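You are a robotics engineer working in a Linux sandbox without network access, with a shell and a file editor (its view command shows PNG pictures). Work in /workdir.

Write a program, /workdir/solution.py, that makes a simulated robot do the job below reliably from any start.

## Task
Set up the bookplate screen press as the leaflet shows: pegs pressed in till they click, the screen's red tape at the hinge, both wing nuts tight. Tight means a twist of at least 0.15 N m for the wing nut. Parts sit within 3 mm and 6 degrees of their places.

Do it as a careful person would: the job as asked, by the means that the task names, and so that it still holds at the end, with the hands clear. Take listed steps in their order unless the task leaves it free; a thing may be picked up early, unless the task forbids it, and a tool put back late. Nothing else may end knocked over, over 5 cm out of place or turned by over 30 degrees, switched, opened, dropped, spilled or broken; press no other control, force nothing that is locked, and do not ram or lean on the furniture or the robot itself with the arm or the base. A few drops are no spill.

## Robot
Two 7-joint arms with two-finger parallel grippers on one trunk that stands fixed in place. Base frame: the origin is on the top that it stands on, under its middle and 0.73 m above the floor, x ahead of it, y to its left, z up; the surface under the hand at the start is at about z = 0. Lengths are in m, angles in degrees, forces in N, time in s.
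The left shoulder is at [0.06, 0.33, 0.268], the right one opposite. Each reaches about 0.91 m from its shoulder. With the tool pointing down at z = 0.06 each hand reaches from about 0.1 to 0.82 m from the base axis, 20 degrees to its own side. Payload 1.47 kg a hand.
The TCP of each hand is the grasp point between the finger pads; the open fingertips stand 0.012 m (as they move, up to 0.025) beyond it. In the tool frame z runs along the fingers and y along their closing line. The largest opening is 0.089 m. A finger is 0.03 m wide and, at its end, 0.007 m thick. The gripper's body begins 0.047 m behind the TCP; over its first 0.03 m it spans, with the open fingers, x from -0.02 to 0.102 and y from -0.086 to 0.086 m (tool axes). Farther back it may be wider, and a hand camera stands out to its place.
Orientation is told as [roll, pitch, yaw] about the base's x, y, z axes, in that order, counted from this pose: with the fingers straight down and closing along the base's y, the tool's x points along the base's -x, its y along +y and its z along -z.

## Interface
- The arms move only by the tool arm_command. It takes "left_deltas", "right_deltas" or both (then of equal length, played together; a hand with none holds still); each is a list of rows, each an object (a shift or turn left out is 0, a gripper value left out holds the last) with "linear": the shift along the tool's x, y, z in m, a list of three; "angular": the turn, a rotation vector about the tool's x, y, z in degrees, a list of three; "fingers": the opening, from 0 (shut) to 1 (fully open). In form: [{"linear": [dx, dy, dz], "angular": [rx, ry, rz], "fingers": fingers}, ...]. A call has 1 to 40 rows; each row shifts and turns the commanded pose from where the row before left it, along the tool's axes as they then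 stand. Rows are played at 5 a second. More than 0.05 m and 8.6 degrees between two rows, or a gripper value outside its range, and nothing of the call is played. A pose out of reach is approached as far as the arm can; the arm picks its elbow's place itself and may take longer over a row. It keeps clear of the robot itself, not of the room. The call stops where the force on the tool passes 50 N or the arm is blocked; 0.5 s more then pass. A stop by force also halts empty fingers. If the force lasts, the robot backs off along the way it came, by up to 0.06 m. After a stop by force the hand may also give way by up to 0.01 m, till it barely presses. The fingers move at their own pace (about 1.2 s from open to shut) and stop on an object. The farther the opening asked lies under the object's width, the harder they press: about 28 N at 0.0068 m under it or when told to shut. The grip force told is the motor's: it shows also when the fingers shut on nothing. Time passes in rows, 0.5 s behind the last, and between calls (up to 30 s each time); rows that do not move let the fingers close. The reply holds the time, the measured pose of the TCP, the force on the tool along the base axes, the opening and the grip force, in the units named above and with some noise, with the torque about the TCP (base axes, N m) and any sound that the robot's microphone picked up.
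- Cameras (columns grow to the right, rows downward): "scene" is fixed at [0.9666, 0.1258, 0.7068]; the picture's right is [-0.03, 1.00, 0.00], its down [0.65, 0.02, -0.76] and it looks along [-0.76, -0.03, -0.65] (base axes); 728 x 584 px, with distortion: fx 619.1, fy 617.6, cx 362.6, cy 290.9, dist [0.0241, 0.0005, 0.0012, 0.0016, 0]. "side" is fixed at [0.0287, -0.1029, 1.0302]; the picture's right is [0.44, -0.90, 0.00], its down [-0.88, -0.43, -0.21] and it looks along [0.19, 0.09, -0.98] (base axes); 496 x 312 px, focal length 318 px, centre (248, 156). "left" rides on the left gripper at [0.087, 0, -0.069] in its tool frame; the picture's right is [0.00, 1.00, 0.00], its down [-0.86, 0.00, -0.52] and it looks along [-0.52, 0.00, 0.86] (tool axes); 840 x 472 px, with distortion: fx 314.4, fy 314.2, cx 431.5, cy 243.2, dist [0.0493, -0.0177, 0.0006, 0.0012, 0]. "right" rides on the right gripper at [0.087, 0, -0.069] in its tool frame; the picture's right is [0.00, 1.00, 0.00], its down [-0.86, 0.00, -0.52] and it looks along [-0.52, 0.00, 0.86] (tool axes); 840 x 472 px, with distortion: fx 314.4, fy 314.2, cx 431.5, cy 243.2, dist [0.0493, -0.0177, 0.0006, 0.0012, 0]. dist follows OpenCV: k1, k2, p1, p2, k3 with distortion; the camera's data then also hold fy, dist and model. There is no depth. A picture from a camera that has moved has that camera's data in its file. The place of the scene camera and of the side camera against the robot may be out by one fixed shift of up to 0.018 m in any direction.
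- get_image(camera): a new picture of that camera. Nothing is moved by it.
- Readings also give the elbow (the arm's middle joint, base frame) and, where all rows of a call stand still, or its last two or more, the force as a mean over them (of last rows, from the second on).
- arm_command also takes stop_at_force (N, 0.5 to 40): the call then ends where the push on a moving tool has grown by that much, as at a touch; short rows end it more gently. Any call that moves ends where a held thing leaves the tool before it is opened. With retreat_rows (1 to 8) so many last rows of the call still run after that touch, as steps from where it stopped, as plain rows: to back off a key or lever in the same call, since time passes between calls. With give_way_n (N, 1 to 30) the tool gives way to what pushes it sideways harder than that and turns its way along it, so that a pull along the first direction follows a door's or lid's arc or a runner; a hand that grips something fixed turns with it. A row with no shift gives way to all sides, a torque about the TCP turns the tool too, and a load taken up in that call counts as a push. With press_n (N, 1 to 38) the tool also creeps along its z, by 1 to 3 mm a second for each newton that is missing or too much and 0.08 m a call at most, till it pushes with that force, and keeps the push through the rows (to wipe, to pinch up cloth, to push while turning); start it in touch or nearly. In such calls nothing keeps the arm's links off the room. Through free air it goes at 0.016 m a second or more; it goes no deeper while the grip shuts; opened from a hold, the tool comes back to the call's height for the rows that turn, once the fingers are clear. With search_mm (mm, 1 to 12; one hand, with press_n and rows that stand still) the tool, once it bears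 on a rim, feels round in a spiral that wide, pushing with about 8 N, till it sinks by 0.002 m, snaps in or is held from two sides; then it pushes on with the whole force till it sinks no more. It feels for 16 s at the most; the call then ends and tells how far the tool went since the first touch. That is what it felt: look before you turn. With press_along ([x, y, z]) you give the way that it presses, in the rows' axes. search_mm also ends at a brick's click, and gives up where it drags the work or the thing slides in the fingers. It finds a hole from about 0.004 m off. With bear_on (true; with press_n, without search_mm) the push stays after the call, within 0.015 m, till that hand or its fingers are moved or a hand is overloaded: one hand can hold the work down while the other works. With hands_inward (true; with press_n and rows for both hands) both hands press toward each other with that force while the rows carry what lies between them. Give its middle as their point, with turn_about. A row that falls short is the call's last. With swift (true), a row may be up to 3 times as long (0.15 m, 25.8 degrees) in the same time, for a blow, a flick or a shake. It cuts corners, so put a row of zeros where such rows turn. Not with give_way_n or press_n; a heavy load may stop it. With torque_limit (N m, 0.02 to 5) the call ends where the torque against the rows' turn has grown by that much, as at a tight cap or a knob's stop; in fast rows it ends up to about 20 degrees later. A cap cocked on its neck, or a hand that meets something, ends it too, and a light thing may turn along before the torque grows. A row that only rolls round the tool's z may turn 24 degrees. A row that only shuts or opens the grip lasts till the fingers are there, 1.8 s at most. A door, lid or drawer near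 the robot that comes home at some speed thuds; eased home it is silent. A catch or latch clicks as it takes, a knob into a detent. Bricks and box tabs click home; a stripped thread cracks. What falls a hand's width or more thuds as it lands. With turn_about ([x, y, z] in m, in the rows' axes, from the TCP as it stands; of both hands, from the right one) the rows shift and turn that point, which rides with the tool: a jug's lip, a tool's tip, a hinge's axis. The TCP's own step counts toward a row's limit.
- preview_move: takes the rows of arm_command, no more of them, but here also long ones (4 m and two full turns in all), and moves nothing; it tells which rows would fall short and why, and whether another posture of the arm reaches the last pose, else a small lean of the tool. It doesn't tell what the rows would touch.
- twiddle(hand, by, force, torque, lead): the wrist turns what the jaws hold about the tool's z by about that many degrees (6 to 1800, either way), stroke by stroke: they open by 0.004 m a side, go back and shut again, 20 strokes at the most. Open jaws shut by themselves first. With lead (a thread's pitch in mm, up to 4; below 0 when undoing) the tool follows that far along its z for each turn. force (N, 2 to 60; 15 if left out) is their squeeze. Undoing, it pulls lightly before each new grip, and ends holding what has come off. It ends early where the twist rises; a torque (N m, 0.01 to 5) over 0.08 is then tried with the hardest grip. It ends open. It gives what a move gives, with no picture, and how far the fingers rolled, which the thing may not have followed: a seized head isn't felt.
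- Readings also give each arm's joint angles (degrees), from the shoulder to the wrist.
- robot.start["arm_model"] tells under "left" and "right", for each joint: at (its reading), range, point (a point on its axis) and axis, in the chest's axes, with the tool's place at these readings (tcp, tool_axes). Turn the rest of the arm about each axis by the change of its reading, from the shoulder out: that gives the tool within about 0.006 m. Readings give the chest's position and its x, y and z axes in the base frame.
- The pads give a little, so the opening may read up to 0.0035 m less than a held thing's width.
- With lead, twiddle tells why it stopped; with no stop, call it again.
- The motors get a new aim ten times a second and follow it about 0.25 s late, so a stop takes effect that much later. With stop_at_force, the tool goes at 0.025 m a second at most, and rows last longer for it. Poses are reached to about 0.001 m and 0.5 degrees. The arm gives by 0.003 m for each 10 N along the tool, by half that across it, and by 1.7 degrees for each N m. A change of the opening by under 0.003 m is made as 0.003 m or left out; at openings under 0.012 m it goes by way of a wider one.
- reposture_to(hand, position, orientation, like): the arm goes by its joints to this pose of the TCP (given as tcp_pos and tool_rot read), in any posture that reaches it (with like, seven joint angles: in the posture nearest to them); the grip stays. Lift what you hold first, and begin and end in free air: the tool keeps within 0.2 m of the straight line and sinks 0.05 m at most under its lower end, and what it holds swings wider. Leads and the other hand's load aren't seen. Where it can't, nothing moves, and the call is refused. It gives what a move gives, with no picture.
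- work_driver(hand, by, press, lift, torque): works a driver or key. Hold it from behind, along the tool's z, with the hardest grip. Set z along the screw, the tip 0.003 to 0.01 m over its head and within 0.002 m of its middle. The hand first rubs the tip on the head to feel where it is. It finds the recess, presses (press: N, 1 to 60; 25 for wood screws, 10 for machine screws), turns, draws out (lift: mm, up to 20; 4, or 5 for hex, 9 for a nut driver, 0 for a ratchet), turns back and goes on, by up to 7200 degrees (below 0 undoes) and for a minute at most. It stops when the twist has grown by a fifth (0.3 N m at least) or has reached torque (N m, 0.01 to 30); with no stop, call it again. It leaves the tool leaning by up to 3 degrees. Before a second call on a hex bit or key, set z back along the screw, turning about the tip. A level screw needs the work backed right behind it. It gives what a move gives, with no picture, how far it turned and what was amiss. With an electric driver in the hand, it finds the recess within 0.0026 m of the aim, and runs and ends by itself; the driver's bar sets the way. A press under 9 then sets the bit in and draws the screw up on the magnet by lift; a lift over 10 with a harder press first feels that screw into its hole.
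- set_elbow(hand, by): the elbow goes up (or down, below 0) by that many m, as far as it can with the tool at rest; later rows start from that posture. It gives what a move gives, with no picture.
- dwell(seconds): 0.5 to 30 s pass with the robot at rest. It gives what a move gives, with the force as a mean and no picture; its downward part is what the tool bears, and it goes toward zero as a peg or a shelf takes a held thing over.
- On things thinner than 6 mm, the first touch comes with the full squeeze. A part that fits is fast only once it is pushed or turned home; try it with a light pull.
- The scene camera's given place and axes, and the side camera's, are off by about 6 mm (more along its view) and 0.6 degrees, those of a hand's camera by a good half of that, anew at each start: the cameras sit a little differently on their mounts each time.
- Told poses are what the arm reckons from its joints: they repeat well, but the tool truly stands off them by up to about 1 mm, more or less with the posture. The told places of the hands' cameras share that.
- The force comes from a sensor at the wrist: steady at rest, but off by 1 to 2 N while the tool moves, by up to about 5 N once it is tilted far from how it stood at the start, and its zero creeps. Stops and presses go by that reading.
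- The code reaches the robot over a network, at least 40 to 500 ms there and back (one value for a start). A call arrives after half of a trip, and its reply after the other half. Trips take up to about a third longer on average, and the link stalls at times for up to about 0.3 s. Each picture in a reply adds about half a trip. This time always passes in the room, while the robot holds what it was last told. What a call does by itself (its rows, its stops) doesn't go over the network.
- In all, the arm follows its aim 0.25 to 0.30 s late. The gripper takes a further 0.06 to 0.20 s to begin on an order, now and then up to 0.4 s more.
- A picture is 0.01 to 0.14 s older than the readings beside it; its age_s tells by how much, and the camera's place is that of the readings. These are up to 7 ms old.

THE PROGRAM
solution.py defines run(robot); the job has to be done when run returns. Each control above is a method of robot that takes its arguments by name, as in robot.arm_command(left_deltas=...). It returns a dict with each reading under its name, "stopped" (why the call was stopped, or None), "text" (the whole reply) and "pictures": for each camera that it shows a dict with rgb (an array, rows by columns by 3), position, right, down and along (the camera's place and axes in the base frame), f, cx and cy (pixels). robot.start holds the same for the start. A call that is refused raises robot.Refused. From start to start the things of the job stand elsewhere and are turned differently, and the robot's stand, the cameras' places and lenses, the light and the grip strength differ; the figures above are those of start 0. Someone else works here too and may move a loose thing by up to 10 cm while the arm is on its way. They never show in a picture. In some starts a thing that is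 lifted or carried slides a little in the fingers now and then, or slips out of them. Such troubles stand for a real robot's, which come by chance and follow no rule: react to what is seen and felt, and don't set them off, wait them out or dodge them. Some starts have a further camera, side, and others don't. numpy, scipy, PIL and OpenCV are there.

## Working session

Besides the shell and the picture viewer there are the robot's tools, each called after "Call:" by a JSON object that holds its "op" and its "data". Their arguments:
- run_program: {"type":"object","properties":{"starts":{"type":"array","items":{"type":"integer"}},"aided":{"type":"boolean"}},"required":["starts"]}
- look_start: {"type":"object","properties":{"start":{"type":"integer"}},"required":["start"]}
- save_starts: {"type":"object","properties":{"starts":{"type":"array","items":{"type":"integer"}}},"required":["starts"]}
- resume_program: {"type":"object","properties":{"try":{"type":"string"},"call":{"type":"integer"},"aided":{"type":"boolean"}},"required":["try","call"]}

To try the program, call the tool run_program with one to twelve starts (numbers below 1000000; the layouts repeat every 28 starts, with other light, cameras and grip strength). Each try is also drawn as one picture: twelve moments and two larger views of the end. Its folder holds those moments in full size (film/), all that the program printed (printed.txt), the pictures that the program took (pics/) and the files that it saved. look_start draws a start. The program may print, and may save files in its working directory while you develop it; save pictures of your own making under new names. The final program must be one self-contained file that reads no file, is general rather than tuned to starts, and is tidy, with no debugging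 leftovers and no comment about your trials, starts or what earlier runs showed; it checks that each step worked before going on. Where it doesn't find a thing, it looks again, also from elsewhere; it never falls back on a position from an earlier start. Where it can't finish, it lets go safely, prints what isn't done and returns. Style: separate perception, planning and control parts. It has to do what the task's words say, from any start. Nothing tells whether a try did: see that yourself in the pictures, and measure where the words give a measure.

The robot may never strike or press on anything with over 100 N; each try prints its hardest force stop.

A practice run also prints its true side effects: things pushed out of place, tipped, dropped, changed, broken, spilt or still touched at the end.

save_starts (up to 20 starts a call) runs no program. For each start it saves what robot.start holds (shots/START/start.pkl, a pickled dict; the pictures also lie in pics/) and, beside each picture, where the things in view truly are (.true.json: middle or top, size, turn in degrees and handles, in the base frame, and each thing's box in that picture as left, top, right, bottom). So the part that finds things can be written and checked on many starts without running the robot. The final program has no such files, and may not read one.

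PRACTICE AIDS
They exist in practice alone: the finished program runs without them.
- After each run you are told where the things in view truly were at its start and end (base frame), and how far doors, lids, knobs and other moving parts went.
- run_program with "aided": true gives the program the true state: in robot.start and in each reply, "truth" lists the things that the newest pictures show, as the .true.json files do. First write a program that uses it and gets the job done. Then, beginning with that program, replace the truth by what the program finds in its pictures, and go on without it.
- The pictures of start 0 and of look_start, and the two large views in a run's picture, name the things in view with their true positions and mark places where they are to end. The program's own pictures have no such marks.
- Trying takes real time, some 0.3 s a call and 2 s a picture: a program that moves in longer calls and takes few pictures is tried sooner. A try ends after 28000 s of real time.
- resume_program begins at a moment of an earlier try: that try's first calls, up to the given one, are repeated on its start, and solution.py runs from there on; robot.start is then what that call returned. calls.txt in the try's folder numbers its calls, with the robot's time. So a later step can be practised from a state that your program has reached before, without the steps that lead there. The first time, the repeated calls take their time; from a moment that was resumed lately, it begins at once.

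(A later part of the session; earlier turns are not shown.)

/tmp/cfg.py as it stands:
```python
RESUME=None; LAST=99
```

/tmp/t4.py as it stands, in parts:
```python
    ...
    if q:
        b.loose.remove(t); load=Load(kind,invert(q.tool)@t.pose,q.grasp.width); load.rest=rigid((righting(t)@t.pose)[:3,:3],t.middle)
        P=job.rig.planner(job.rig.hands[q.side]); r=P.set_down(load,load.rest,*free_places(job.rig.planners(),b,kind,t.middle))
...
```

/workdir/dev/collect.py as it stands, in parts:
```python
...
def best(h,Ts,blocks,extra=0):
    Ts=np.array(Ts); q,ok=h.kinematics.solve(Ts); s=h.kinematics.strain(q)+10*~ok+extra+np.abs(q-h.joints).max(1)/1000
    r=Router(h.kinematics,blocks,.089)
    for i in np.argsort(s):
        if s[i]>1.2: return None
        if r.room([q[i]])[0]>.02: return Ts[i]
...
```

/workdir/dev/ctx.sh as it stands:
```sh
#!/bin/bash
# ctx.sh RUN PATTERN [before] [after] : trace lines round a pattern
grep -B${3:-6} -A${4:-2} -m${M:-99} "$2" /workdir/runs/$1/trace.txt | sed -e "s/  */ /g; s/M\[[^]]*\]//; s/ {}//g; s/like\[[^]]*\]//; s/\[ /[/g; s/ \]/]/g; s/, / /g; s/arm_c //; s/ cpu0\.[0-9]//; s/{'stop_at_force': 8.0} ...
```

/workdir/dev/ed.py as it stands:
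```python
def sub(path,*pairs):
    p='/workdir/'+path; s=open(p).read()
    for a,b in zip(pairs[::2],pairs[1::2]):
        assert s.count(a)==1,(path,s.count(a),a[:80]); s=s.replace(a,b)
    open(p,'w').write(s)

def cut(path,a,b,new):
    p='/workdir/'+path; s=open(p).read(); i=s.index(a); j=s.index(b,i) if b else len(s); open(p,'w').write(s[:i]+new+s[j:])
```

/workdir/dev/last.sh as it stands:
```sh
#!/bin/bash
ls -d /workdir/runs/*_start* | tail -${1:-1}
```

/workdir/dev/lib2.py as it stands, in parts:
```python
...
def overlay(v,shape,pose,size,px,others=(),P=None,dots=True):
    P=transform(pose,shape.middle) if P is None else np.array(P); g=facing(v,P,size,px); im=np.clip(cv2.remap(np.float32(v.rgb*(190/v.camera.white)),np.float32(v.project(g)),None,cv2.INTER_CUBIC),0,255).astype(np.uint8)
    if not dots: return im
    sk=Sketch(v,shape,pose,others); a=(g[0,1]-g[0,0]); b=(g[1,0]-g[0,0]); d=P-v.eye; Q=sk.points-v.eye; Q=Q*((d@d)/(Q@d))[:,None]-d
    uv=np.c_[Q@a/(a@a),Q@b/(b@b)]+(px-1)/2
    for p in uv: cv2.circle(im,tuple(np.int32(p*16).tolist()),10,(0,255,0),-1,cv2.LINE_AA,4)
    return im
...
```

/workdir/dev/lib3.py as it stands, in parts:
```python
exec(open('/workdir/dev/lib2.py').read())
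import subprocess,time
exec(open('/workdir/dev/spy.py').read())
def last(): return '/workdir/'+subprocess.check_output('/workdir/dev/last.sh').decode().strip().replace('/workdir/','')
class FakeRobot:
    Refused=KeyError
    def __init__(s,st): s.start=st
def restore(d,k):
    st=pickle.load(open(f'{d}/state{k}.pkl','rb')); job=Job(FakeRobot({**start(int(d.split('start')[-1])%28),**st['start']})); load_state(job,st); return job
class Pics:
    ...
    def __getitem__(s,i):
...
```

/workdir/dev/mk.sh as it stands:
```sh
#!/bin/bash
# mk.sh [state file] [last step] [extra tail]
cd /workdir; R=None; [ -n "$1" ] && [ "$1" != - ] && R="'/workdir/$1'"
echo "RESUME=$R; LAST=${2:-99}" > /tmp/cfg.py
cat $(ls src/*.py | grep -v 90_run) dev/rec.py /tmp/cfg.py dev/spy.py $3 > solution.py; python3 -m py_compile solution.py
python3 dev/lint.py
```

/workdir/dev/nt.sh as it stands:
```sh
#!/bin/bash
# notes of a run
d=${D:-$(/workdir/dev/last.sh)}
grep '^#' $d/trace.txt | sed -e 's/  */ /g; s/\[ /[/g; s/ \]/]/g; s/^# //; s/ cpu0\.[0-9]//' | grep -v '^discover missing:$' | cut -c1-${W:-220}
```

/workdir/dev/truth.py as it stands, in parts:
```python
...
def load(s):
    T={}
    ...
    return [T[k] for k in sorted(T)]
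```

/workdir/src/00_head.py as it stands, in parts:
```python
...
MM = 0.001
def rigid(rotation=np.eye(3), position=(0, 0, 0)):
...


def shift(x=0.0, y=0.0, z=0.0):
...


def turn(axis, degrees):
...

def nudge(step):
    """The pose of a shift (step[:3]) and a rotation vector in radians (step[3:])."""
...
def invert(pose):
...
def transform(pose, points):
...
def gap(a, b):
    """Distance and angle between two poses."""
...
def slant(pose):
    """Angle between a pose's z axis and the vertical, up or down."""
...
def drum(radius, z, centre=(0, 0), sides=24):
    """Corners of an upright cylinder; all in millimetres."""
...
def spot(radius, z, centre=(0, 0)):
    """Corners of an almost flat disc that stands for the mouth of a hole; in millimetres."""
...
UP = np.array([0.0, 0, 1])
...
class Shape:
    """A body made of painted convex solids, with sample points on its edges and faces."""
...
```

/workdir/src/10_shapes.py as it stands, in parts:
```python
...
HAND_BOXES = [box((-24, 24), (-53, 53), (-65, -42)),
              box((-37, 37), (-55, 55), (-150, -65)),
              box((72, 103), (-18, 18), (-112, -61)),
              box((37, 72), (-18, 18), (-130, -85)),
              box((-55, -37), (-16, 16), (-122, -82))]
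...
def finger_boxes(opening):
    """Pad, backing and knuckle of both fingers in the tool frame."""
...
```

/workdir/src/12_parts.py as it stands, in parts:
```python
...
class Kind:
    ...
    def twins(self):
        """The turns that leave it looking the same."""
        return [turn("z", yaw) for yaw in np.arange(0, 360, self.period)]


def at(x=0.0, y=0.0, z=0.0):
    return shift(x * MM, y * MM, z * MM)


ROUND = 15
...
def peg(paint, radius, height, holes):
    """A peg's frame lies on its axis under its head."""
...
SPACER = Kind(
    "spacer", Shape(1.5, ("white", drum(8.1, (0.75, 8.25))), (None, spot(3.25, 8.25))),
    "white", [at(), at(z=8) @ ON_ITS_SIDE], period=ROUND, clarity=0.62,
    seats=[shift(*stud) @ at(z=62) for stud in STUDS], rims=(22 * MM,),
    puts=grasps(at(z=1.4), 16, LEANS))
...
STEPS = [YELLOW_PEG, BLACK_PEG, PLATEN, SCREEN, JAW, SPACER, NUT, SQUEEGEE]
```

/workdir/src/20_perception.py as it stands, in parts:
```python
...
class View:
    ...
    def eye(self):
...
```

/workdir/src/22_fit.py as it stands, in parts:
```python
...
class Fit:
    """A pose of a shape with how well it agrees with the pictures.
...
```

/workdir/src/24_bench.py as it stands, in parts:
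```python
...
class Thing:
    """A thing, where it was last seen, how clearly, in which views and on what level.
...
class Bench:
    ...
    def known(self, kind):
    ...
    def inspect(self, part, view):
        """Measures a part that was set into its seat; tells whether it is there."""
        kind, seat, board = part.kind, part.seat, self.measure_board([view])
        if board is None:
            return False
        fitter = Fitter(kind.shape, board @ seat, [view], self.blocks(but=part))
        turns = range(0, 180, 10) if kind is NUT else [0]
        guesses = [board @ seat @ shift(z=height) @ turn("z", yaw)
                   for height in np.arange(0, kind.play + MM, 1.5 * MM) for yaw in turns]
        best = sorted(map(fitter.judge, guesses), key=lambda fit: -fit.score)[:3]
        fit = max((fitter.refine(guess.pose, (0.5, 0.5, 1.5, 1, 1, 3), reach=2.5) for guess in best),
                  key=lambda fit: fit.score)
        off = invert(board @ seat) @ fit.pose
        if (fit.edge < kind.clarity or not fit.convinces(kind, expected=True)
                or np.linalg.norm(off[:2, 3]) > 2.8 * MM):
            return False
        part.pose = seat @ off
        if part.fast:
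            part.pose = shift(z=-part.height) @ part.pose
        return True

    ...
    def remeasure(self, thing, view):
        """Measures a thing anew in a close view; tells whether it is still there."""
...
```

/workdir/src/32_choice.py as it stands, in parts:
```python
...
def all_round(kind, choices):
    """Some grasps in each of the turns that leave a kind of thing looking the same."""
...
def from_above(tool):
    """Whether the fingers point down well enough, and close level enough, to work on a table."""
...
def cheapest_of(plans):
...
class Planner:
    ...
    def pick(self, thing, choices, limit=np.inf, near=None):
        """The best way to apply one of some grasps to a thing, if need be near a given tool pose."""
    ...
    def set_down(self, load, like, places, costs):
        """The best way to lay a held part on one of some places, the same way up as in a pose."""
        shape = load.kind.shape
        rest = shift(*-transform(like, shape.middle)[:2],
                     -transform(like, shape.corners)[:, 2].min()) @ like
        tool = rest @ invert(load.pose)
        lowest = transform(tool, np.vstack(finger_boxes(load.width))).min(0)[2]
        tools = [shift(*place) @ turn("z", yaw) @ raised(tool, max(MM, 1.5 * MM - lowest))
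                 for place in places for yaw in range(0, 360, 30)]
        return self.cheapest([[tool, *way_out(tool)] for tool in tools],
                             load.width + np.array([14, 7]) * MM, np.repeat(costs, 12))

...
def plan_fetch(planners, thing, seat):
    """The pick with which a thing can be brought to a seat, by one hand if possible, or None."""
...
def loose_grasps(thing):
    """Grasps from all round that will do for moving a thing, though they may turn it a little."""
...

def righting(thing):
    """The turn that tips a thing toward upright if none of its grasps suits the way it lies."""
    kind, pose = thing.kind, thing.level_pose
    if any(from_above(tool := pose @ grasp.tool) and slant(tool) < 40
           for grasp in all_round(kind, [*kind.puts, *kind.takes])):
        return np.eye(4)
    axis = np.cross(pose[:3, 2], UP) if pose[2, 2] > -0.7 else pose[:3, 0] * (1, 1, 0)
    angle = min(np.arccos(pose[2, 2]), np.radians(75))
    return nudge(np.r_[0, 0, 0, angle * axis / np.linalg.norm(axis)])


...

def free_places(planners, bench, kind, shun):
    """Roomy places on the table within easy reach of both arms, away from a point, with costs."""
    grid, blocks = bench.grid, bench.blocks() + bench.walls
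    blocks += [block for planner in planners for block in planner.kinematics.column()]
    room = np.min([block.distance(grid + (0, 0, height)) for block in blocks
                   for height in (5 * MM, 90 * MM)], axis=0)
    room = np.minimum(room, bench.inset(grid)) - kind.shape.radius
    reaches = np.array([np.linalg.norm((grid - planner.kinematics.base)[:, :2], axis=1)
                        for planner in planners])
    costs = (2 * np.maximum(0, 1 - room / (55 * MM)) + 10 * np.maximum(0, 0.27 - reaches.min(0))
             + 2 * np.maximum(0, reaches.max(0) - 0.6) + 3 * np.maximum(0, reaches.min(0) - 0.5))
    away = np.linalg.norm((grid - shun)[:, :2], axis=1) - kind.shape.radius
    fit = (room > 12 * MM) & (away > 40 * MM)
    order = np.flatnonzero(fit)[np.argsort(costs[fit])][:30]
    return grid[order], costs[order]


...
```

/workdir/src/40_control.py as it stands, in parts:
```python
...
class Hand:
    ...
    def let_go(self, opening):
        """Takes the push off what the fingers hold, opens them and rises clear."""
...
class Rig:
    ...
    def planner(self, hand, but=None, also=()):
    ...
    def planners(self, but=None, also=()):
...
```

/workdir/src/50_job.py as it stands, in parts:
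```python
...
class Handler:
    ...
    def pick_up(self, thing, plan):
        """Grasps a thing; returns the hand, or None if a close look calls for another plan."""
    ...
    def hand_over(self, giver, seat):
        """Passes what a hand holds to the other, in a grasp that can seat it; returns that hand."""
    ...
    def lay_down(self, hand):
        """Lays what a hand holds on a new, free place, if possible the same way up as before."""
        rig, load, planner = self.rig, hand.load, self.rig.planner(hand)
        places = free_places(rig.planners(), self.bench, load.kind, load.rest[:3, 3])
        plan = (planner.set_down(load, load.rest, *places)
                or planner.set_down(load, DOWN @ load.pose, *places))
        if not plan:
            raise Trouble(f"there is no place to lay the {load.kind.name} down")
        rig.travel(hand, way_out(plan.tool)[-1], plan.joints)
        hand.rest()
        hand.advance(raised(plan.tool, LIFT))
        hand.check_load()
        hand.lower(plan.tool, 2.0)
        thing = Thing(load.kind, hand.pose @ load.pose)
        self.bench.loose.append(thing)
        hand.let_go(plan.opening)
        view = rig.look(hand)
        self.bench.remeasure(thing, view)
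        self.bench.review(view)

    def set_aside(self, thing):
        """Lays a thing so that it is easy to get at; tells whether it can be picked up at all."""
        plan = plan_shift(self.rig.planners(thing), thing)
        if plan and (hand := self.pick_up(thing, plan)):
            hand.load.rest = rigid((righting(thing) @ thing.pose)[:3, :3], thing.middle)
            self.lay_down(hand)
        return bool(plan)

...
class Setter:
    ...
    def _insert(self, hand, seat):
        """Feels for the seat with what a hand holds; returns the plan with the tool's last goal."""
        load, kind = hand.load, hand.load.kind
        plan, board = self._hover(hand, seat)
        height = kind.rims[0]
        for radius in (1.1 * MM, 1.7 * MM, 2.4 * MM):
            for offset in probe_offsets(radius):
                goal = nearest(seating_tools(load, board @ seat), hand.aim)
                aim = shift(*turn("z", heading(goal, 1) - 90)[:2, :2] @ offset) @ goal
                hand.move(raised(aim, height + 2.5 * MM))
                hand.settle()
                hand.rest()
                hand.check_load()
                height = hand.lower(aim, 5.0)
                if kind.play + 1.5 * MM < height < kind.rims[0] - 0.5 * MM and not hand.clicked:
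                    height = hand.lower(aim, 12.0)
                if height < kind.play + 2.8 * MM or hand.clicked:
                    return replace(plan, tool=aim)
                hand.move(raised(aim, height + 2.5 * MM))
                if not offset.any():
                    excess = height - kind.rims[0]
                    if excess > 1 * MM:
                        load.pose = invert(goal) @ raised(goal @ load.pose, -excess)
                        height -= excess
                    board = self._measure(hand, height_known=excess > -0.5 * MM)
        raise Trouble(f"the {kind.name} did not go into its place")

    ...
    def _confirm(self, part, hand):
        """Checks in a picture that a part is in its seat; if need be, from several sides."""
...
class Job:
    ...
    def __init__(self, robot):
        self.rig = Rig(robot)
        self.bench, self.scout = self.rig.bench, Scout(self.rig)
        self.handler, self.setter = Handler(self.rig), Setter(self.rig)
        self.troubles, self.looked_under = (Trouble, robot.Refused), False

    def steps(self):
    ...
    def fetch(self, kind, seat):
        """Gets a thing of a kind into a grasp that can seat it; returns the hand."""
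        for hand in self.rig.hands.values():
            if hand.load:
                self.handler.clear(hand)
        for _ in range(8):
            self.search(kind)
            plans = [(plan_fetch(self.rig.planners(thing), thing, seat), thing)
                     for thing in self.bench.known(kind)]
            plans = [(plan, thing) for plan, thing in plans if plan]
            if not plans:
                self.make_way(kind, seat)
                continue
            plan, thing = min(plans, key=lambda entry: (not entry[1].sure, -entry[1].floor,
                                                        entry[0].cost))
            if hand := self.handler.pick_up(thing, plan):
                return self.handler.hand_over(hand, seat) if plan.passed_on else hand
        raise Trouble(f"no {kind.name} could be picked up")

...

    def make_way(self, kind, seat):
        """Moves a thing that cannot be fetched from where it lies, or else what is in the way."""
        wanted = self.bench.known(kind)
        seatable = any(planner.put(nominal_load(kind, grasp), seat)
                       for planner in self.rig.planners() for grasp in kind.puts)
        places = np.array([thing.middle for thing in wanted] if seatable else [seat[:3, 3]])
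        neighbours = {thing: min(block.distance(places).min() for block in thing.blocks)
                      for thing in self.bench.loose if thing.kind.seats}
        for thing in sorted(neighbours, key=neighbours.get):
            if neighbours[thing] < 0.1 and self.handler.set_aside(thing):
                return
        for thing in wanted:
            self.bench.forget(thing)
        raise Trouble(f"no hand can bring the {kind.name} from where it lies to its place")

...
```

```bash
cd /workdir && export OMP_NUM_THREADS=1 && grep -n "^def spot" -A4 src/00_head.py; cat > /tmp/e4.py <<'E'
exec(open('/workdir/dev/ed.py').read())
s=open('src/32_choice.py').read()
a=s.index('def righting(thing):'); b=s.index('def free_places(')
s=s[:a]+'''def rightings(thing):
    """The turns that tip a thing toward upright if none of its grasps suits the way it lies."""
    kind, pose = thing.kind, thing.level_pose
    if any(from_above(tool := pose @ grasp.tool) and slant(tool) < 40
           for grasp in all_round(kind, [*kind.puts, *kind.takes])):
        return [np.eye(4)]
    upside_down = pose[2, 2] < -0.7
    axis = pose[:3, 0] * (1, 1, 0) if upside_down else np.cross(pose[:3, 2], UP)
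    tip = min(np.arccos(pose[2, 2]), np.radians(75)) * axis / np.linalg.norm(axis)
    return [nudge(np.r_[0, 0, 0, way * tip])
            for way in ((1, -1) if upside_down or kind is SPACER else (1,))]


def easiest(turns, tool):
    """Of some turns, the one that leaves a tool pointing down best."""
    return min(turns, key=lambda tip: (tip @ tool)[2, 2])


def plan_shift(planners, thing):
    """The best pick with which a thing can be moved to another place on the table, or None.

    Grasps with which it can be righted on the way come first.
    """
    turns, pose, choices = rightings(thing), thing.level_pose, []
    for grasp in [*all_round(thing.kind, thing.kind.puts), *loose_grasps(thing)]:
        tipped = easiest(turns, pose @ grasp.tool) @ pose
        tool = tipped @ grasp.tool
        room = (transform(tool, np.vstack(HAND_BOXES))[:, 2].min()
                - transform(tipped, thing.kind.shape.corners)[:, 2].min())
        effort = (slant(tool) / 50) ** 2 if from_above(tool) and room > 5 * MM else 4
        choices.append(replace(grasp, cost=grasp.cost + effort))
    return cheapest_of(planner.pick(thing, choices) for planner in planners)


'''+s[b:]
open('src/32_choice.py','w').write(s)
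sub('src/32_choice.py','''np.vstack(finger_boxes(load.width))).min(0)[2]''','''np.vstack(finger_boxes(load.width + 7 * MM))).min(0)[2]''')
sub('src/50_job.py','''            hand.load.rest = rigid((righting(thing) @ thing.pose)[:3, :3], thing.middle)
''','''            tipped = easiest(rightings(thing), hand.pose) @ thing.pose
            hand.load.rest = rigid(tipped[:3, :3], thing.middle)
''')
E
python3 /tmp/e4.py
sed -i 's/load.rest=rigid((righting(t)@t.pose)/load.rest=rigid((easiest(rightings(t),q.tool)@t.pose)/' /tmp/t4.py
python3 /tmp/t4.py 1 runs/035_start223 runs/035_start196 runs/035_start197 & python3 /tmp/t4.py 2 runs/035_start201 runs/035_start202 runs/035_start207 > /tmp/o2; wait; cat /tmp/o2
```

```text
108:def spot(radius, z, centre=(0, 0)):
109-    """Corners of an almost flat disc that stands for the mouth of a hole; in millimetres."""
110-    return np.vstack([drum(radius, [z], centre), np.array([*centre, z + 0.05]) * MM])
111-
112-
223 spacer [ 256.1 -272.2    8. ] h-17.8 s90.0 left c2.7 s45 -> c0.1 s30 1s
223 jaw [ 206.1 -322.2   12. ] h-162.1 s90.0 left c4.6 s30 -> NO SETDOWN 2s
223 jaw [ 481.1 -297.2   12. ] h-166.3 s90.0 right c4.7 s0 -> NO SETDOWN 2s
223 jaw [181.1 -97.2   8. ] h73.2 s0.0 left c2.9 s37 -> c0.6 s38 2s
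223 wing nut [181.1 677.8  19.5] h94.4 s0.0 left c3.1 s30 -> c0.1 s45 1s
196 spacer [305.3 679.8   8. ] h-6.9 s90.0 left c2.6 s30 -> c0.1 s45 0s
196 jaw [ 505.3 -245.2   12. ] h-165.2 s90.0 right c2.2 s45 -> c0.2 s30 1s
196 jaw [180.3 -95.2  12. ] h-174.2 s90.0 left c3.3 s30 -> c0.2 s45 1s
196 jaw [155.3 -20.2   8. ] h-135.5 s0.0 right c3.0 s45 -> c0.2 s30 1s
196 wing nut [205.3 254.8  19.5] h-29.8 s0.0 left c4.3 s37 -> c0.2 s39 3s
197 spacer [406.7 228.4   8. ] h14.3 s90.0 left c2.6 s30 -> c0.3 s45 1s
197 jaw [331.7 578.4  12. ] h165.4 s90.0 left c2.4 s30 -> c0.3 s45 0s
197 jaw [206.7 428.4  12. ] h-129.1 s90.0 right c2.8 s45 -> c0.2 s33 1s
197 jaw [381.7 653.4   8. ] h93.6 s0.0 left c2.7 s30 -> c0.4 s45 0s
197 wing nut [ 206.7 -496.6   19.5] h-176.6 s0.0 right c3.1 s30 -> c0.1 s45 1s
201 spacer [152.6 106.4   8. ] h-66.9 s90.0 right c3.1 s30 -> c0.3 s46 2s
201 jaw [352.6 481.4  12. ] h-123.3 s90.0 left c2.3 s37 -> c0.6 s38 2s
201 jaw [152.6 381.4  12. ] h54.0 s90.0 left c5.9 s37 -> NO SETDOWN 2s
201 jaw [352.6 631.4   8. ] h155.7 s0.0 left c2.7 s30 -> c0.4 s45 0s
201 wing nut [452.6 306.4  19.5] h152.2 s0.0 left c3.1 s30 -> c0.1 s45 1s
202 spacer [459.2 272.5   8. ] h141.0 s90.0 left c2.6 s30 -> c0.1 s45 0s
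202 jaw [184.2  22.5  12. ] h-176.0 s90.0 right c4.2 s0 -> NO SETDOWN 1s
202 jaw [ 209.2 -702.5   12. ] h-39.2 s90.0 right c2.3 s37 -> c0.5 s38 1s
202 jaw [ 184.2 -577.5    8. ] h-27.3 s0.0 right c2.7 s30 -> c0.0 s45 0s
202 wing nut [ 309.2 -702.5   19.5] h-110.2 s0.0 right c3.2 s45 -> c0.2 s32 1s
207 spacer [ 281.  -120.1    8. ] h-115.3 s90.0 left c4.6 s0 -> NO SETDOWN 3s
207 jaw [306.  604.9  12. ] h-128.0 s90.0 left c2.3 s37 -> c0.6 s38 2s
207 jaw [ 256.  -570.1   12. ] h-174.0 s90.0 right c2.4 s30 -> c0.1 s45 0s
207 jaw [381.  629.9   8. ] h-49.6 s0.0 left c2.7 s30 -> c0.4 s45 0s
207 wing nut [ 281.  -545.1   19.5] h-38.8 s0.0 right c3.1 s30 -> c0.1 s45 1s
```

```bash
cd /workdir && export OMP_NUM_THREADS=1 && cat > /tmp/e5.py <<'E'
exec(open('/workdir/dev/ed.py').read())
sub('src/12_parts.py','''    "spacer", Shape(1.5, ("white", drum(8.1, (0.75, 8.25))), (None, spot(3.25, 8.25))),
''','''    "spacer", Shape(1.5, ("white", drum(8.1, (0.75, 8.25))), (None, spot(3.25, 8.25)),
                    (None, spot(3.25, 0.7))),
''')
sub('src/50_job.py','''            plans = [(plan_fetch(self.rig.planners(thing), thing, seat), thing)
                     for thing in self.bench.known(kind)]
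            plans = [(plan, thing) for plan, thing in plans if plan]
            if not plans:
                self.make_way(kind, seat)
                continue
            plan, thing = min(plans, key=lambda entry: (not entry[1].sure, -entry[1].floor,
                                                        entry[0].cost))
''','''            wanted = self.bench.known(kind)
            wanted = [thing for thing in wanted if thing.floor and thing.sure] or wanted
            plans = {thing: plan for thing in wanted
                     if (plan := plan_fetch(self.rig.planners(thing), thing, seat))}
            if not plans:
                self.make_way(wanted, seat)
                continue
            thing = min(plans, key=lambda thing: (not thing.sure, plans[thing].cost))
''','''            if hand := self.handler.pick_up(thing, plan):
                return self.handler.hand_over(hand, seat) if plan.passed_on else hand
''','''            if hand := self.handler.pick_up(thing, plans[thing]):
                return self.handler.hand_over(hand, seat) if plans[thing].passed_on else hand
''','''        """Gets a thing of a kind into a grasp that can seat it; returns the hand."""
''','''        """Gets a thing of a kind into a grasp that can seat it; returns the hand.

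        One that has fallen onto something is taken first, since it may be in the way.
        """
''','''    def make_way(self, kind, seat):
        """Moves a thing that cannot be fetched from where it lies, or else what is in the way."""
        wanted = self.bench.known(kind)
''','''    def make_way(self, wanted, seat):
        """Moves a thing that cannot be fetched from where it lies, or else what is in the way."""
        kind = wanted[0].kind
''')
E
python3 /tmp/e5.py; grep -n "def top" -A12 src/00_head.py
cat > dev/t_insp2.py <<'E'
exec(open('/workdir/dev/lib3.py').read())
import collections
np.set_printoptions(precision=2,suppress=True,linewidth=200)
SE=[None]+[(K,s) for K in STEPS for s in K.seats]; R=collections.defaultdict(list); L={}
_c=Fit.convinces
def conv(f,k,expected=False): L['f']=f; return _c(f,k,expected)
Fit.convinces=conv
for d in sys.argv[1:]:
  P=None
  for k in range(1,15):
    if not os.path.exists(f'{d}/state{k}.pkl'): continue
    job=restore(d,k); P=P or Pics(d,job); P.job=job; n=pickle.load(open(f'{d}/state{k}.pkl','rb'))['n']; i=max(j for j,p in enumerate(P.log) if p['n']<=n); v=P[i]; b=job.bench
    K,seat=SE[k]; part=min((p for p in b.fitted if p.kind is K),key=lambda p:gap(p.pose,seat)[0]); part.fast=False
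    ok=b.inspect(part,v); f=L['f']; off=invert(seat)@part.pose
    if not ok: print('FAIL',d,k)
    R[K.name].append([f.edge,f.paint,np.linalg.norm(off[:2,3])*1e3,off[2,3]*1e3,slant(off)])
for k,v in R.items(): print(k,len(v),'min',np.min(v,0),'max',np.max(v,0))
E
sed -i '2i import os' dev/t_insp2.py
python3 dev/t_insp2.py runs/035_* & python3 dev/t_insp2.py runs/033_* > /tmp/o2; wait; cat /tmp/o2
```

```text
157:    def top(self, points):
158-        """The height of its top over each of some points, or zero."""
159-        enters, leaves = self._crossings(points * (1, 1, 0), UP)
160-        return np.where(enters < leaves, leaves, 0)
161-
162-
163-class Shape:
164-    """A body made of painted convex solids, with sample points on its edges and faces."""
165-
166-    def __init__(self, spacing, *solids):
167-        self.solids = [corners for _, corners in solids]
168-        self.corners = np.vstack(self.solids)
169-        self.middle = (self.corners.min(0) + self.corners.max(0)) / 2
yellow peg 35 min [ 0.62  0.41  0.02 -0.68  0.04] max [0.86 0.97 1.23 8.55 0.61]
black peg 22 min [ 0.66  0.49  0.07 -0.11  0.11] max [0.86 0.94 0.72 1.5  1.08]
platen 11 min [ 0.87  0.89  0.07 -0.63  0.06] max [0.93 0.99 0.44 0.02 0.25]
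screen 11 min [ 0.81  0.75  0.31 -0.01  0.11] max [0.9  0.83 1.38 0.89 0.44]
jaw 22 min [0.53 0.7  0.04 0.07 0.1 ] max [0.87 0.95 0.72 1.33 0.92]
spacer 22 min [ 0.69  0.65  0.08 -0.51  0.05] max [0.84 0.87 0.58 1.49 0.37]
wing nut 22 min [ 0.46  0.56  0.07 -0.14  0.06] max [0.62 0.91 0.93 1.61 0.54]
squeegee 11 min [ 0.59  0.45  0.08 -0.19  0.31] max [0.8  0.98 0.49 1.38 1.  ]
yellow peg 36 min [ 0.62  0.39  0.04 -0.75  0.06] max [0.85 0.98 0.6  1.67 0.67]
black peg 24 min [ 0.65  0.82  0.09 -0.18  0.07] max [0.87 0.93 0.74 1.3  0.6 ]
platen 12 min [ 0.86  0.88  0.1  -0.36  0.04] max [0.93 0.96 0.49 0.21 0.28]
screen 12 min [ 0.78  0.74  0.07 -0.14  0.17] max [0.9  0.83 0.71 1.03 0.53]
jaw 24 min [ 0.6   0.75  0.12 -0.01  0.14] max [0.86 0.97 0.53 1.16 1.79]
spacer 24 min [ 0.66  0.49  0.04 -0.45  0.06] max [0.87 0.94 0.76 1.27 0.52]
wing nut 24 min [ 0.45  0.48  0.02 -0.08  0.02] max [0.61 0.9  0.43 1.25 0.78]
squeegee 12 min [ 0.45  0.81  0.24 -0.25  0.23] max [0.77 0.99 0.47 1.42 1.1 ]
```

```bash
cd /workdir && export OMP_NUM_THREADS=1 && cat > /tmp/e6.py <<'E'
exec(open('/workdir/dev/ed.py').read())
sub('src/12_parts.py','''        return [turn("z", yaw) for yaw in np.arange(0, 360, self.period)]
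''','''        return [turn("z", yaw) for yaw in np.arange(0, 360, self.period)]

    @property
    def entry(self):
        """The height above a seat under which it has surely gone in."""
        return max(self.play + 2.8 * MM, min(self.rims[-1] - 2.5 * MM, 6 * MM))
''')
sub('src/50_job.py','''                if height < kind.play + 2.8 * MM or hand.clicked:''','''                if height < kind.entry or hand.clicked:''',
'''        hand.let_go(plan.opening)
        if not peg.fast:''','''        hand.let_go(plan.opening)
        self._confirm(peg, hand)
        if not peg.fast:''',
'''        self.troubles, self.looked_under = (Trouble, robot.Refused), False
''','''        self.troubles = Trouble, robot.Refused, ValueError, cv2.error
        self.looked_under = False
''')
sub('src/24_bench.py','''                or np.linalg.norm(off[:2, 3]) > 2.8 * MM):''','''                or np.linalg.norm(off[:2, 3]) > 2.8 * MM or part.fast and off[2, 3] > 3.5 * MM):''')
E
python3 /tmp/e6.py; dev/mk.sh runs/035_start220/state1d.pkl 3
```

```text
undefined self in top
undefined points in top
undefined enters in top
undefined leaves in top
no attribute part.tolist 2012
```

Call:
{"op": "resume_program", "data": {"try": "035_start220", "call": 136, "aided": true}}

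```text
start 220: the program ran to its end; ended at 578 s after 216 calls; force stops 0; side effects: none; picture: runs/036_start220/film.png
truly, at the start (base frame, m): teal platen middle [0.177, 0.251, 0.006], turned -80.0 degrees; bookplate screen middle [0.493, 0.139, 0.01], turned 70.0 degrees; red clamp jaw middle [0.164, 0.027, 0.005], turned 41.0 degrees; white spacer middle [0.172, -0.145, 0.005], turned 33.0 degrees; red clamp jaw middle [0.167, 0.143, 0.005], turned -178.0 degrees; white spacer middle [0.173, -0.265, 0.005], turned 97.0 degrees; small squeegee middle [0.4, -0.411, 0.026], turned -177.0 degrees; yellow register peg middle [0.322, -0.346, 0.016], turned -91.0 degrees; yellow register peg middle [0.321, -0.39, 0.016], turned -91.0 degrees; yellow register peg middle [0.32, -0.434, 0.016], turned -91.0 degrees; black rest peg middle [0.215, -0.371, 0.008], turned -94.0 degrees; black rest peg middle [0.275, -0.411, 0.016], turned -91.0 degrees; wing nut middle [0.485, -0.334, 0.007], turned -16.0 degrees; wing nut middle [0.476, -0.459, 0.01], turned -67.0 degrees; hinge bar middle [0.427, -0.17, 0.034], turned to -0.0 degrees (shut 0.0, open 70.0); screen press board middle [0.356, -0.18, 0.02], turned -90.0 degrees
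truly, at the end (base frame, m): teal platen middle [0.177, 0.251, 0.006], turned -80.0 degrees; bookplate screen middle [0.493, 0.139, 0.01], turned 70.0 degrees; red clamp jaw middle [0.164, 0.027, 0.005], turned 41.0 degrees; white spacer middle [0.172, -0.145, 0.005], turned 33.0 degrees; red clamp jaw middle [0.167, 0.143, 0.005], turned -178.0 degrees; white spacer middle [0.173, -0.265, 0.005], turned 97.0 degrees; small squeegee middle [0.4, -0.411, 0.026], turned -177.0 degrees; yellow register peg middle [0.372, -0.195, 0.022], turned 16.0 degrees; yellow register peg middle [0.335, -0.116, 0.022], turned -169.0 degrees; yellow register peg middle [0.372, -0.145, 0.022], turned -57.0 degrees; black rest peg middle [0.215, -0.371, 0.008], turned -94.0 degrees; black rest peg middle [0.275, -0.411, 0.016], turned -91.0 degrees; wing nut middle [0.485, -0.334, 0.007], turned -16.0 degrees; wing nut middle [0.476, -0.459, 0.01], turned -67.0 degrees; peg rack middle [0.313, -0.413, 0.011], turned -91.0 degrees; screen press board middle [0.356, -0.18, 0.02], turned -90.0 degrees
truly, parts that move: hinge bar turns from 0 (shut) to 70 (open) degrees: -0 at the start, -0 to -0 on the way, -0 at the end
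yellow peg 2: the yellow peg slipped out of the fingers
yellow peg 3: the yellow peg slipped out of the fingers
real 430s cpu 16s
```

```bash
cd /workdir && D=runs/036_start220 W=150 dev/nt.sh | grep -v '^route\|^measure_board\|^fit_load'; dev/mk.sh runs/035_start223/state10d.pkl 11 >/dev/null
```

```text
STEP 2 yellow peg 2
discover yellow peg[373. -183. 27.]0.90 missing:
PICK yellow peg [372.9 -182.9 26.8] left cost2.0 slant0 open13
remeasure yellow peg True [0.3 0. -0.6][0.2 -1.6 -0.] sc0.90>1.12 TRUE d[0.5 -0.4 -0.2] y174.0 t90
PICK yellow peg [372.5 -183.4 26.8] left cost1.7 slant0 open31
remeasure yellow peg True [-0.3 0.3 1.2][0.1 2.3 -0.] sc1.12>1.23 TRUE d[0.9 0.7 0.2] y174.0 t90
LAYDOWN
lower limit2.0 above-1.1 off[1. -0.3] F[0.2 1.4 4.3] click0
remeasure yellow peg True [0.7 0.1 0.9][0.1 0.3 -0.] sc0.00>1.24 TRUE d[0.3 0.5 0.1] y175.0 t90
PICK yellow peg [383.3 7.5 7.1] left cost0.0 slant0 open20
remeasure yellow peg True [0.1 0.6 -0.2][0.1 -0.4 0.] sc1.24>1.33 TRUE d[0.2 0.3 0.7] y175.0 t90
PRINT yellow peg 2: the yellow peg slipped out of the fingers
discover yellow peg[297. -33. 7.]1.21 missing:
PICK yellow peg [322. -345.9 15.6] left cost0.6 slant30 open28
remeasure yellow peg True [-0.2 -1. -0.5][0.2 0. -1.6] sc1.11>1.11 TRUE d[-0.2 -0.9 -1.] y-91.0 t0
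lower limit5.0 above8.9 off[0. -0.3] F[0.5 0.8 6.1] click0
lower limit12.0 above4.3 off[0.1 0.8] F[1.2 -0.3 12.5] click0
lower limit40.0 above-0.5 off[0. 1.2] F[2.2 -3.9 15.1] click1
inspect yellow peg True [0.1 0.3 0.][-0.3 -0.1 0.1] TRUE d[0.2 0.2 -0.3] y16.0 t3
STATE 2 call 247
STEP 3 yellow peg 3
PICK yellow peg [297.4 -32.9 7.1] left cost0.8 slant15 open29
remeasure yellow peg True [0.2 0.7 0.7][0.1 -0.6 0.] sc1.21>1.30 TRUE d[0.7 -0.3 0.7] y-41.0 t90
LAYDOWN
PRINT yellow peg 3: the yellow peg slipped out of the fingers
discover yellow peg[499. -2. 7.]0.76 missing:yellow peg cpu1.7
remeasure yellow peg True [-1.8 1.1 -0.4][-0.1 2.9 0.] sc0.76>1.18 TRUE d[0.4 -0.9 1.1] y-117.0 t90
PICK yellow peg [497.4 -2.9 8.1] right cost0.0 slant0 open20
remeasure yellow peg True [0.4 0.4 -0.1][-0.2 -0.2 0.] sc1.18>1.18 TRUE d[0.5 -0.5 1.4] y-117.0 t90
HANDOVER
fit_offered [0.7 -0.5 0.6][1.1 0.9 -0.] TRUE d[0.4 -0.9 0.9] y-55.0 t51
fit_offered [0.4 -0.6 1.][2.2 -1.8 -0.1] TRUE d[0.8 -0.6 0.9] y-55.0 t51
fit_offered [0.5 -0.6 0.9][2.3 -2.8 -0.] TRUE d[0.8 0.3 0.9] y-55.0 t51
lower limit5.0 above7.6 off[-0.5 0.4] F[0.4 -0.9 5.5] click0
lower limit12.0 above4.8 off[-0.7 0.6] F[-0.9 0.7 14.7] click0
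lower limit40.0 above-0.0 off[-0.8 0.8] F[1.7 -2.6 18.7] click1
inspect yellow peg True [-0.3 0.2 0.][-0.1 0.2 0.1] TRUE d[-0.7 0.1 -0.3] y-169.0 t1
STATE 3 call 349
```

Call:
{"op": "resume_program", "data": {"try": "035_start223", "call": 743, "aided": true}}

```text
start 223: the program ran to its end; ended at 2335 s after 485 calls; force stops 1, the hardest at 52 N; side effects: none; picture: runs/037_start223/film.png
truly, at the start (base frame, m): teal platen middle [0.363, 0.572, 0.006], turned 148.0 degrees; bookplate screen middle [0.338, 0.39, 0.01], turned -89.0 degrees; red clamp jaw middle [-0.002, 0.418, 0.005], turned -82.0 degrees; white spacer middle [0.146, 0.113, 0.005], turned -79.0 degrees; red clamp jaw middle [0.123, 0.23, 0.005], turned -39.0 degrees; white spacer middle [0.478, -0.133, 0.005], turned 107.0 degrees; small squeegee middle [0.48, -0.226, 0.026], turned -88.0 degrees; yellow register peg middle [0.302, -0.003, 0.016], turned -97.0 degrees; yellow register peg middle [0.297, -0.047, 0.016], turned -97.0 degrees; yellow register peg middle [0.292, -0.091, 0.016], turned -97.0 degrees; black rest peg middle [0.058, 0.083, 0.008], turned 118.0 degrees; black rest peg middle [0.081, -0.041, 0.008], turned -56.0 degrees; wing nut middle [0.406, 0.02, 0.01], turned -108.0 degrees; wing nut middle [0.396, -0.079, 0.007], turned -24.0 degrees; leaflet middle [0.564, 0.109, 0.133], turned -88.0 degrees; peg rack middle [0.287, -0.07, 0.011], turned -97.0 degrees
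truly, at the end (base frame, m): teal platen middle [0.286, 0.18, 0.026], turned 90.0 degrees; bookplate screen middle [0.285, 0.18, 0.045], turned -90.0 degrees; red clamp jaw middle [0.324, -0.275, 0.005], turned 144.0 degrees; small squeegee middle [0.48, -0.226, 0.026], turned -88.0 degrees; black rest peg middle [0.22, 0.248, 0.023], turned -126.0 degrees; wing nut middle [0.481, -0.322, 0.01], turned -110.0 degrees; wing nut middle [0.337, -0.23, 0.007], turned 51.0 degrees; jaw rest middle [0.207, 0.4, 0.013], turned -90.0 degrees; screen press board middle [0.306, 0.17, 0.02], turned -90.0 degrees; hinge bar middle [0.377, 0.18, 0.034], turned to -0.0 degrees (shut 0.0, open 70.0)
truly, parts that move: hinge bar turns from 0 (shut) to 70 (open) degrees: -0 at the start, -0 to -0 on the way, -0 at the end
spacer 2: no hand can bring the spacer from where it lies to its place
spacer 2: no hand can bring the spacer from where it lies to its place
spacer 2: no hand can bring the spacer from where it lies to its place
spacer 2: no hand can bring the spacer from where it lies to its place
spacer 2: no hand can bring the spacer from where it lies to its place
spacer 2: no hand can bring the spacer from where it lies to its place
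spacer 2: no hand can bring the spacer from where it lies to its place
spacer 2: no hand can bring the spacer from where it lies to its place
spacer 2: no hand can bring the spacer from where it lies to its place
spacer 2: no hand can bring the spacer from where it lies to its place
spacer 2: no hand can bring the spacer from where it lies to its place
spacer 2: no hand can bring the spacer from where it lies to its place
GAVE UP spacer 2
real 931s cpu 171s
```

```bash
cd /workdir && D=runs/037_start223 W=150 dev/nt.sh | grep -v '^route\|^measure_board\|^fit_load' | head -60; M=2 W=150 dev/ctx.sh 036_start220 'slipped out' 12 0
```

```text
STEP 11 spacer 2
discover spacer[465. -15. 8.]0.93 missing:spacer cpu1.8
remeasure spacer True [-1.7 -4.5 2.7][-33.3 51.1 64.] sc0.93>1.17 TRUE d[-0.3 0.1 -1.] y60.0 t140
PICK spacer [464.7 -14.9 7.] left cost1.4 slant0 open33
remeasure spacer True [0.8 -0.2 0.7][-0.7 -0.6 -1.1] sc1.17>1.17 TRUE d[0. -0.4 -0.1] y60.0 t140
LAYDOWN
lower limit2.0 above14.0 off[-0. -0.4] F[-0.7 1. 3.] click0
forget spacer [331. -247.6 23.]
remeasure spacer False [0. 0. 0.][0. 0. 0.] sc0.00>0.00 TRUE d[1. -16.6 15.] y-144.0 t90
discover spacer[330. -229. 8.]1.04 missing:
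PICK spacer [329.9 -229.1 8.1] right cost2.0 slant30 open31
forget spacer [329.9 -229.1 8.1]
remeasure spacer False [0. 0. 0.][0. 0. 0.] sc1.04>1.04 TRUE d[-0.1 1.9 0.1] y-144.0 t90
discover missing:spacer cpu1.2
discover spacer[332. -227. 8.]0.87 missing:spacer cpu1.4
remeasure spacer True [-4.4 -0.2 9.4][-0. 176. 0.3] sc0.87>1.16 TRUE d[-0.7 1.1 -0.2] y-144.0 t90
PICK spacer [329.3 -229.9 7.8] right cost2.6 slant30 open31
forget spacer [329.3 -229.9 7.8]
remeasure spacer False [0. 0. 0.][0. 0. 0.] sc1.16>1.16 TRUE d[-0.7 1.1 -0.2] y-144.0 t90
discover spacer[411. 80. 28.]0.71 missing:spacer cpu1.3
discover spacer[393. 109. 42.]0.82 missing:spacer cpu1.6
discover spacer[220. 58. 28.]0.80 missing:spacer cpu1.8
forget spacer [393. 109.4 42.]
forget spacer [219.9 58.1 27.9]
discover spacer[197. 180. 7.]0.89 missing:spacer cpu2.0
discover missing:spacer cpu2.1
remeasure spacer True [0.1 -0.1 -0.1][-0.4 -1.3 -0.1] sc0.89>0.89 TRUE d[-177.7 -56.3 -31.6] y90.0 t0
discover missing:spacer cpu1.9
discover spacer[407. 80. 44.]0.78 missing:spacer cpu2.0
forget spacer [406.8 80.3 44.]
discover spacer[474. -8. 8.]0.88 missing:spacer cpu2.0
discover missing:spacer cpu1.8
discover missing:spacer cpu1.7
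remeasure spacer True [-1.5 0. -0.3][-0.6 -0.6 -0.3] sc0.88>0.88 TRUE d[144.2 221.6 -0.3] y-144.0 t90
discover missing:spacer cpu1.1
discover missing:spacer cpu1.0
PICK wing nut [406.1 20.7 10.3] right cost0.1 slant0 open29
remeasure wing nut True [0.4 0.1 0.1][0. -0.1 -2.5] sc0.82>0.83 TRUE d[-0.3 0.8 0.3] y-108.0 t0
forget spacer [474.2 -9.4 7.7]
discover spacer[330. -230. 8.]1.06 missing:
LAYDOWN
lower limit2.0 above-0.2 off[0. -0.3] F[-1.2 0.3 3.2] click0
remeasure wing nut True [0.9 -0.2 0.1][-0.1 -0. 1.8] sc0.00>0.83 TRUE d[-0.7 -0. 0.6] y-110.0 t0
PICK spacer [330.2 -229.8 8.] right cost2.6 slant30 open31
forget spacer [330.2 -229.8 8.]
remeasure spacer False [0. 0. 0.][0. 0. 0.] sc1.06>1.06 TRUE d[0.2 1.2 0.] y-144.0 t90
discover missing:spacer cpu1.6
discover spacer[330. -231. 8.]1.09 missing:
PICK spacer [330.5 -231.2 8.] right cost2.6 slant30 open31
forget spacer [330.5 -231.2 8.]
remeasure spacer False [0. 0. 0.][0. 0. 0.] sc1.09>1.09 TRUE d[0.5 -0.2 0.] y-144.0 t90
discover missing:spacer cpu1.7
discover spacer[330. -230. 8.]1.04 missing:
PICK spacer [330.1 -230.2 8.] right cost2.6 slant30 open31
forget spacer [330.1 -230.2 8.]
remeasure spacer False [0. 0. 0.][0. 0. 0.] sc1.04>1.04 TRUE d[0.1 0.8 0.] y-144.0 t90
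discover missing:spacer cpu1.4
discover missing:spacer cpu1.4
discover missing:spacer
discover missing:spacer cpu1.1
187 330.8 repos l 0 p[382.1 -10.8 72.4] r[0.3 -0.5 -93.4] F[-0.2 -0.6 -0.1] w36.7/0.1 q[46 13 0 129 0 38 133]
188 332.3 l 1 p[382. -10.7 72.3] r[0.2 -0.5 -93.4] F[-0.2 -0.5 -0.2] w20.1/0.0 q[46 13 0 129 0 37 133]
189 333.6 dwell l 0 p[382. -10.7 72.3] r[0.2 -0.5 -93.4] F[-0.2 -0.6 -0.2] w20.1/0.1 q[46 13 0 129 0 37 133]
190 PIC l #4
# remeasure yellow peg True [0.1 0.6 -0.2][0.1 -0.4 0.] sc1.24>1.33 TRUE d[0.2 0.3 0.7] y175.0 t90
# discover missing:
191 335.6 l 1 p[382. -12. 72.4] r[0.3 -0.5 -93.9] F[-0.2 -0.2 -0.4] w20.1/0.2 q[46 14 0 128 0 38 133]
192 338.0 l 8 saf p[381.4 -11.4 35.9] r[0.2 -0.4 -93.9] F[-0.2 -0.3 0.0] w20.1/0.2 q[46 18 0 129 0 32 133]
193 339.3 l 2 saf p[381.5 -11.5 28.2] r[0.2 -0.5 -93.9] F[0.1 -0.2 0.2] w20.1/0.1 q[46 19 0 129 0 31 133]
194 341.0 l 1 p[381.4 -11.3 28.2] r[0.2 -0.5 -93.9] F[0.2 -0.5 0.2] w6.1/26.9 q[46 19 0 129 0 31 133]
195 342.6 l 4 p[381.9 -11.2 44.4] r[0.2 -0.5 -93.9] F[-0.7 -0.6 -0.1] w6.1/27.4 q[46 17 0 129 0 33 133]
196 343.9 l 1 p[381.9 -11.9 73.2] r[0.3 -0.5 -93.9] F[-0.2 -0.2 0.0] w0.0/9.6 q[46 13 0 128 0 38 133]
# PRINT yellow peg 2: the yellow peg slipped out of the fingers
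--
254 PIC l #9
# remeasure yellow peg True [0.2 0.7 0.7][0.1 -0.6 0.] sc1.21>1.30 TRUE d[0.7 -0.3 0.7] y-41.0 t90
# discover missing:
255 424.8 l 1 p[287.5 -44.4 74.3] r[0.1 15.1 -129.4] F[-0.8 -0.4 -0.2] w28.9/0.0 q[65 12 -1 129 -19 47 129]
256 427.2 l 8 saf p[294. -36.7 38.2] r[0.0 15.2 -129.4] F[-0.7 -0.6 0.0] w28.9/0.1 q[64 17 -2 130 -21 41 130]
257 428.5 l 2 saf p[295.1 -35.7 30.6] r[0.0 15.2 -129.4] F[-0.5 -0.4 -0.1] w28.9/0.1 q[64 18 -2 130 -21 40 130]
258 430.2 l 1 p[295. -35.9 30.7] r[0.0 15.2 -129.4] F[-0.3 -0.3 0.2] w13.6/27.7 q[64 18 -2 130 -21 40 130]
259 431.9 l 4 p[295. -35.5 46.7] r[0.0 15.2 -129.4] F[-0.3 0.0 -0.6] w13.6/27.7 q[64 15 -2 130 -20 42 129]
260 432.9 l 1 p[289.7 -41.2 74.6] r[0.1 15.1 -129.4] F[-0.2 -0.5 0.0] w13.6/28.0 q[64 12 0 129 -19 47 128]
# LAYDOWN
# route 3 [15. 15.] [54. 12. 0. 130. -21. 44. 121.]
261 434.8 repos l 0 p[350.1 -2.2 130.8] r[0.0 15.0 -129.5] F[-0.5 -0.3 -0.2] w0.0/23.3 q[59 5 -4 128 -18 52 117] {'stopped': 'e held thing left the to
# PRINT yellow peg 3: the yellow peg slipped out of the fingers
```

```bash
cd /workdir && export OMP_NUM_THREADS=1 && M=1 W=150 dev/ctx.sh 037_start223 'above14.0' 8 3; cat > /tmp/t6.py <<'E'
exec(open('/workdir/dev/lib3.py').read())
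np.set_printoptions(precision=1,suppress=True)
job=restore('runs/035_start223','10d'); P=Pics('runs/037_start223',job); b=job.bench
L={}
_c=Fit.convinces
def conv(f,k,expected=False): L['f']=f; return _c(f,k,expected)
Fit.convinces=conv; ims=[]
for i in (0,1,2,3,4,5,6,7):
    v=P[i]; T=[t for t in v.truth if 'spacer' in t['name'] and t['centre'][2]<.03]
    if not T: print(i,'none'); continue
    c=np.array(T[0]['centre']); t=Thing(SPACER,shift(*c[:2])@turn('z',T[0]['yaw'])@SPACER.rests[1]@at(z=-4.5),1.1); b.loose.append(t)
    ok=b.remeasure(t,v); f=L['f']; print(i,T[0],ok,'e%.2f p%.2f s%.2f sh%.2f'%(f.edge,f.paint,f.stray,f.share))
    if ok: b.loose.remove(t)
    ims.append(np.vstack([overlay(v,SPACER.shape,f.pose,.05,180,P=c,dots=False),overlay(v,SPACER.shape,f.pose,.05,180,P=c)]))
cv2.imwrite('/tmp/o.png',np.hstack(ims)[...,::-1])
E
python3 /tmp/t6.py | sed "s/'name.*'centre'//; s/'box.*}//"
```

```text
763 1299.7 repos l 0 p[454.8 -16.6 131.1] r[0.0 0.0 5.4] F[-0.6 0.6 1.4] w17.5/27.9 q[38 17 4 112 -1 51 -132]
764 1303.0 repos l 0 p[417. -137.3 133.6] r[0.3 0.1 95.3] F[-0.6 0.6 1.2] w17.5/28.5 q[50 28 3 95 -1 57 -31]
765 1306.2 repos l 0 p[340.8 -246.5 130.2] r[0.1 -0.2 -174.6] F[-0.7 1.0 1.4] w17.5/28.1 q[64 39 0 78 0 63 69]
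766 1307.5 repos l 0 p[340.9 -246.8 73.1] r[0.1 -0.1 -174.7] F[-0.8 0.6 1.0] w17.5/27.7 q[64 43 1 81 0 56 70]
767 1309.0 dwell l 0 p[340.9 -246.7 73.4] r[0.1 -0.1 -174.7] F[-0.5 0.7 1.0] w17.5/27.6 q[64 43 1 81 0 56 70]
768 1311.2 l 6 saf p[340.2 -246.1 44.1] r[0.1 -0.1 -174.7] F[-0.5 0.7 1.1] w17.5/28.0 q[64 45 1 82 0 53 70]
769 1312.4 l 1 p[340.3 -246.4 42.4] r[0.1 -0.1 -174.7] F[-0.7 0.9 1.3] w17.5/28.0 q[64 46 1 82 0 52 70]
770 1313.6 l 1 p[340.5 -246.7 42.] r[0.2 -0.2 -174.7] F[-1.2 1.7 4.0] w17.5/27.8 q[64 46 1 82 0 52 69]
# lower limit2.0 above14.0 off[-0. -0.4] F[-0.7 1. 3.] click0
771 1314.8 l 1 p[340.5 -246.7 42.] r[0.2 -0.2 -174.7] F[-1.1 1.7 4.0] w17.5/27.8 q[64 46 1 82 0 52 69]
772 1315.9 l 1 p[339.8 -245.9 42.] r[0.1 -0.1 -174.7] F[-0.4 0.4 1.7] w17.5/27.5 q[64 45 1 82 0 52 70]
773 1317.7 l 1 p[339.8 -245.7 41.9] r[0.0 -0.2 -174.7] F[-0.8 0.6 1.1] w31.8/0.0 q[64 45 1 82 0 52 70]
0 {: [0.465, -0.015, 0.008], 'size': [0.016, 0.015, 0.009], 'yaw': 60.0, 'tilt': 140, 'foot_top_z': [-0.001, 0.018]} True e0.67 p0.66 s0.00 sh1.00
1 {: [0.465, -0.015, 0.008], 'size': [0.016, 0.015, 0.009], 'yaw': 60.0, 'tilt': 140, 'foot_top_z': [-0.001, 0.018]} True e0.63 p0.82 s0.01 sh1.00
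2 {: [0.465, -0.015, 0.008], 'size': [0.016, 0.015, 0.009], 'yaw': 60.0, 'tilt': 140, 'foot_top_z': [-0.001, 0.018]} True e0.92 p0.87 s0.24 sh1.00
3 {: [0.33, -0.231, 0.008], 'size': [0.016, 0.015, 0.009], 'yaw': -144.0, 'tilt': 90, 'foot_top_z': [-0.003, 0.018]} True e0.80 p0.72 s0.00 sh1.00
4 {: [0.33, -0.231, 0.008], 'size': [0.016, 0.015, 0.009], 'yaw': -144.0, 'tilt': 90, 'foot_top_z': [-0.003, 0.018]} False e0.49 p0.31 s0.01 sh1.00
5 {: [0.33, -0.231, 0.008], 'size': [0.016, 0.015, 0.009], 'yaw': -144.0, 'tilt': 90, 'foot_top_z': [-0.003, 0.018]} True e0.60 p0.70 s0.02 sh1.00
6 {: [0.33, -0.231, 0.008], 'size': [0.016, 0.015, 0.009], 'yaw': -144.0, 'tilt': 90, 'foot_top_z': [-0.003, 0.018]} True e0.72 p0.80 s0.01 sh1.00
7 {: [0.33, -0.231, 0.008], 'size': [0.016, 0.015, 0.009], 'yaw': -144.0, 'tilt': 90, 'foot_top_z': [-0.003, 0.018]} False e0.52 p0.28 s0.00 sh1.00
```

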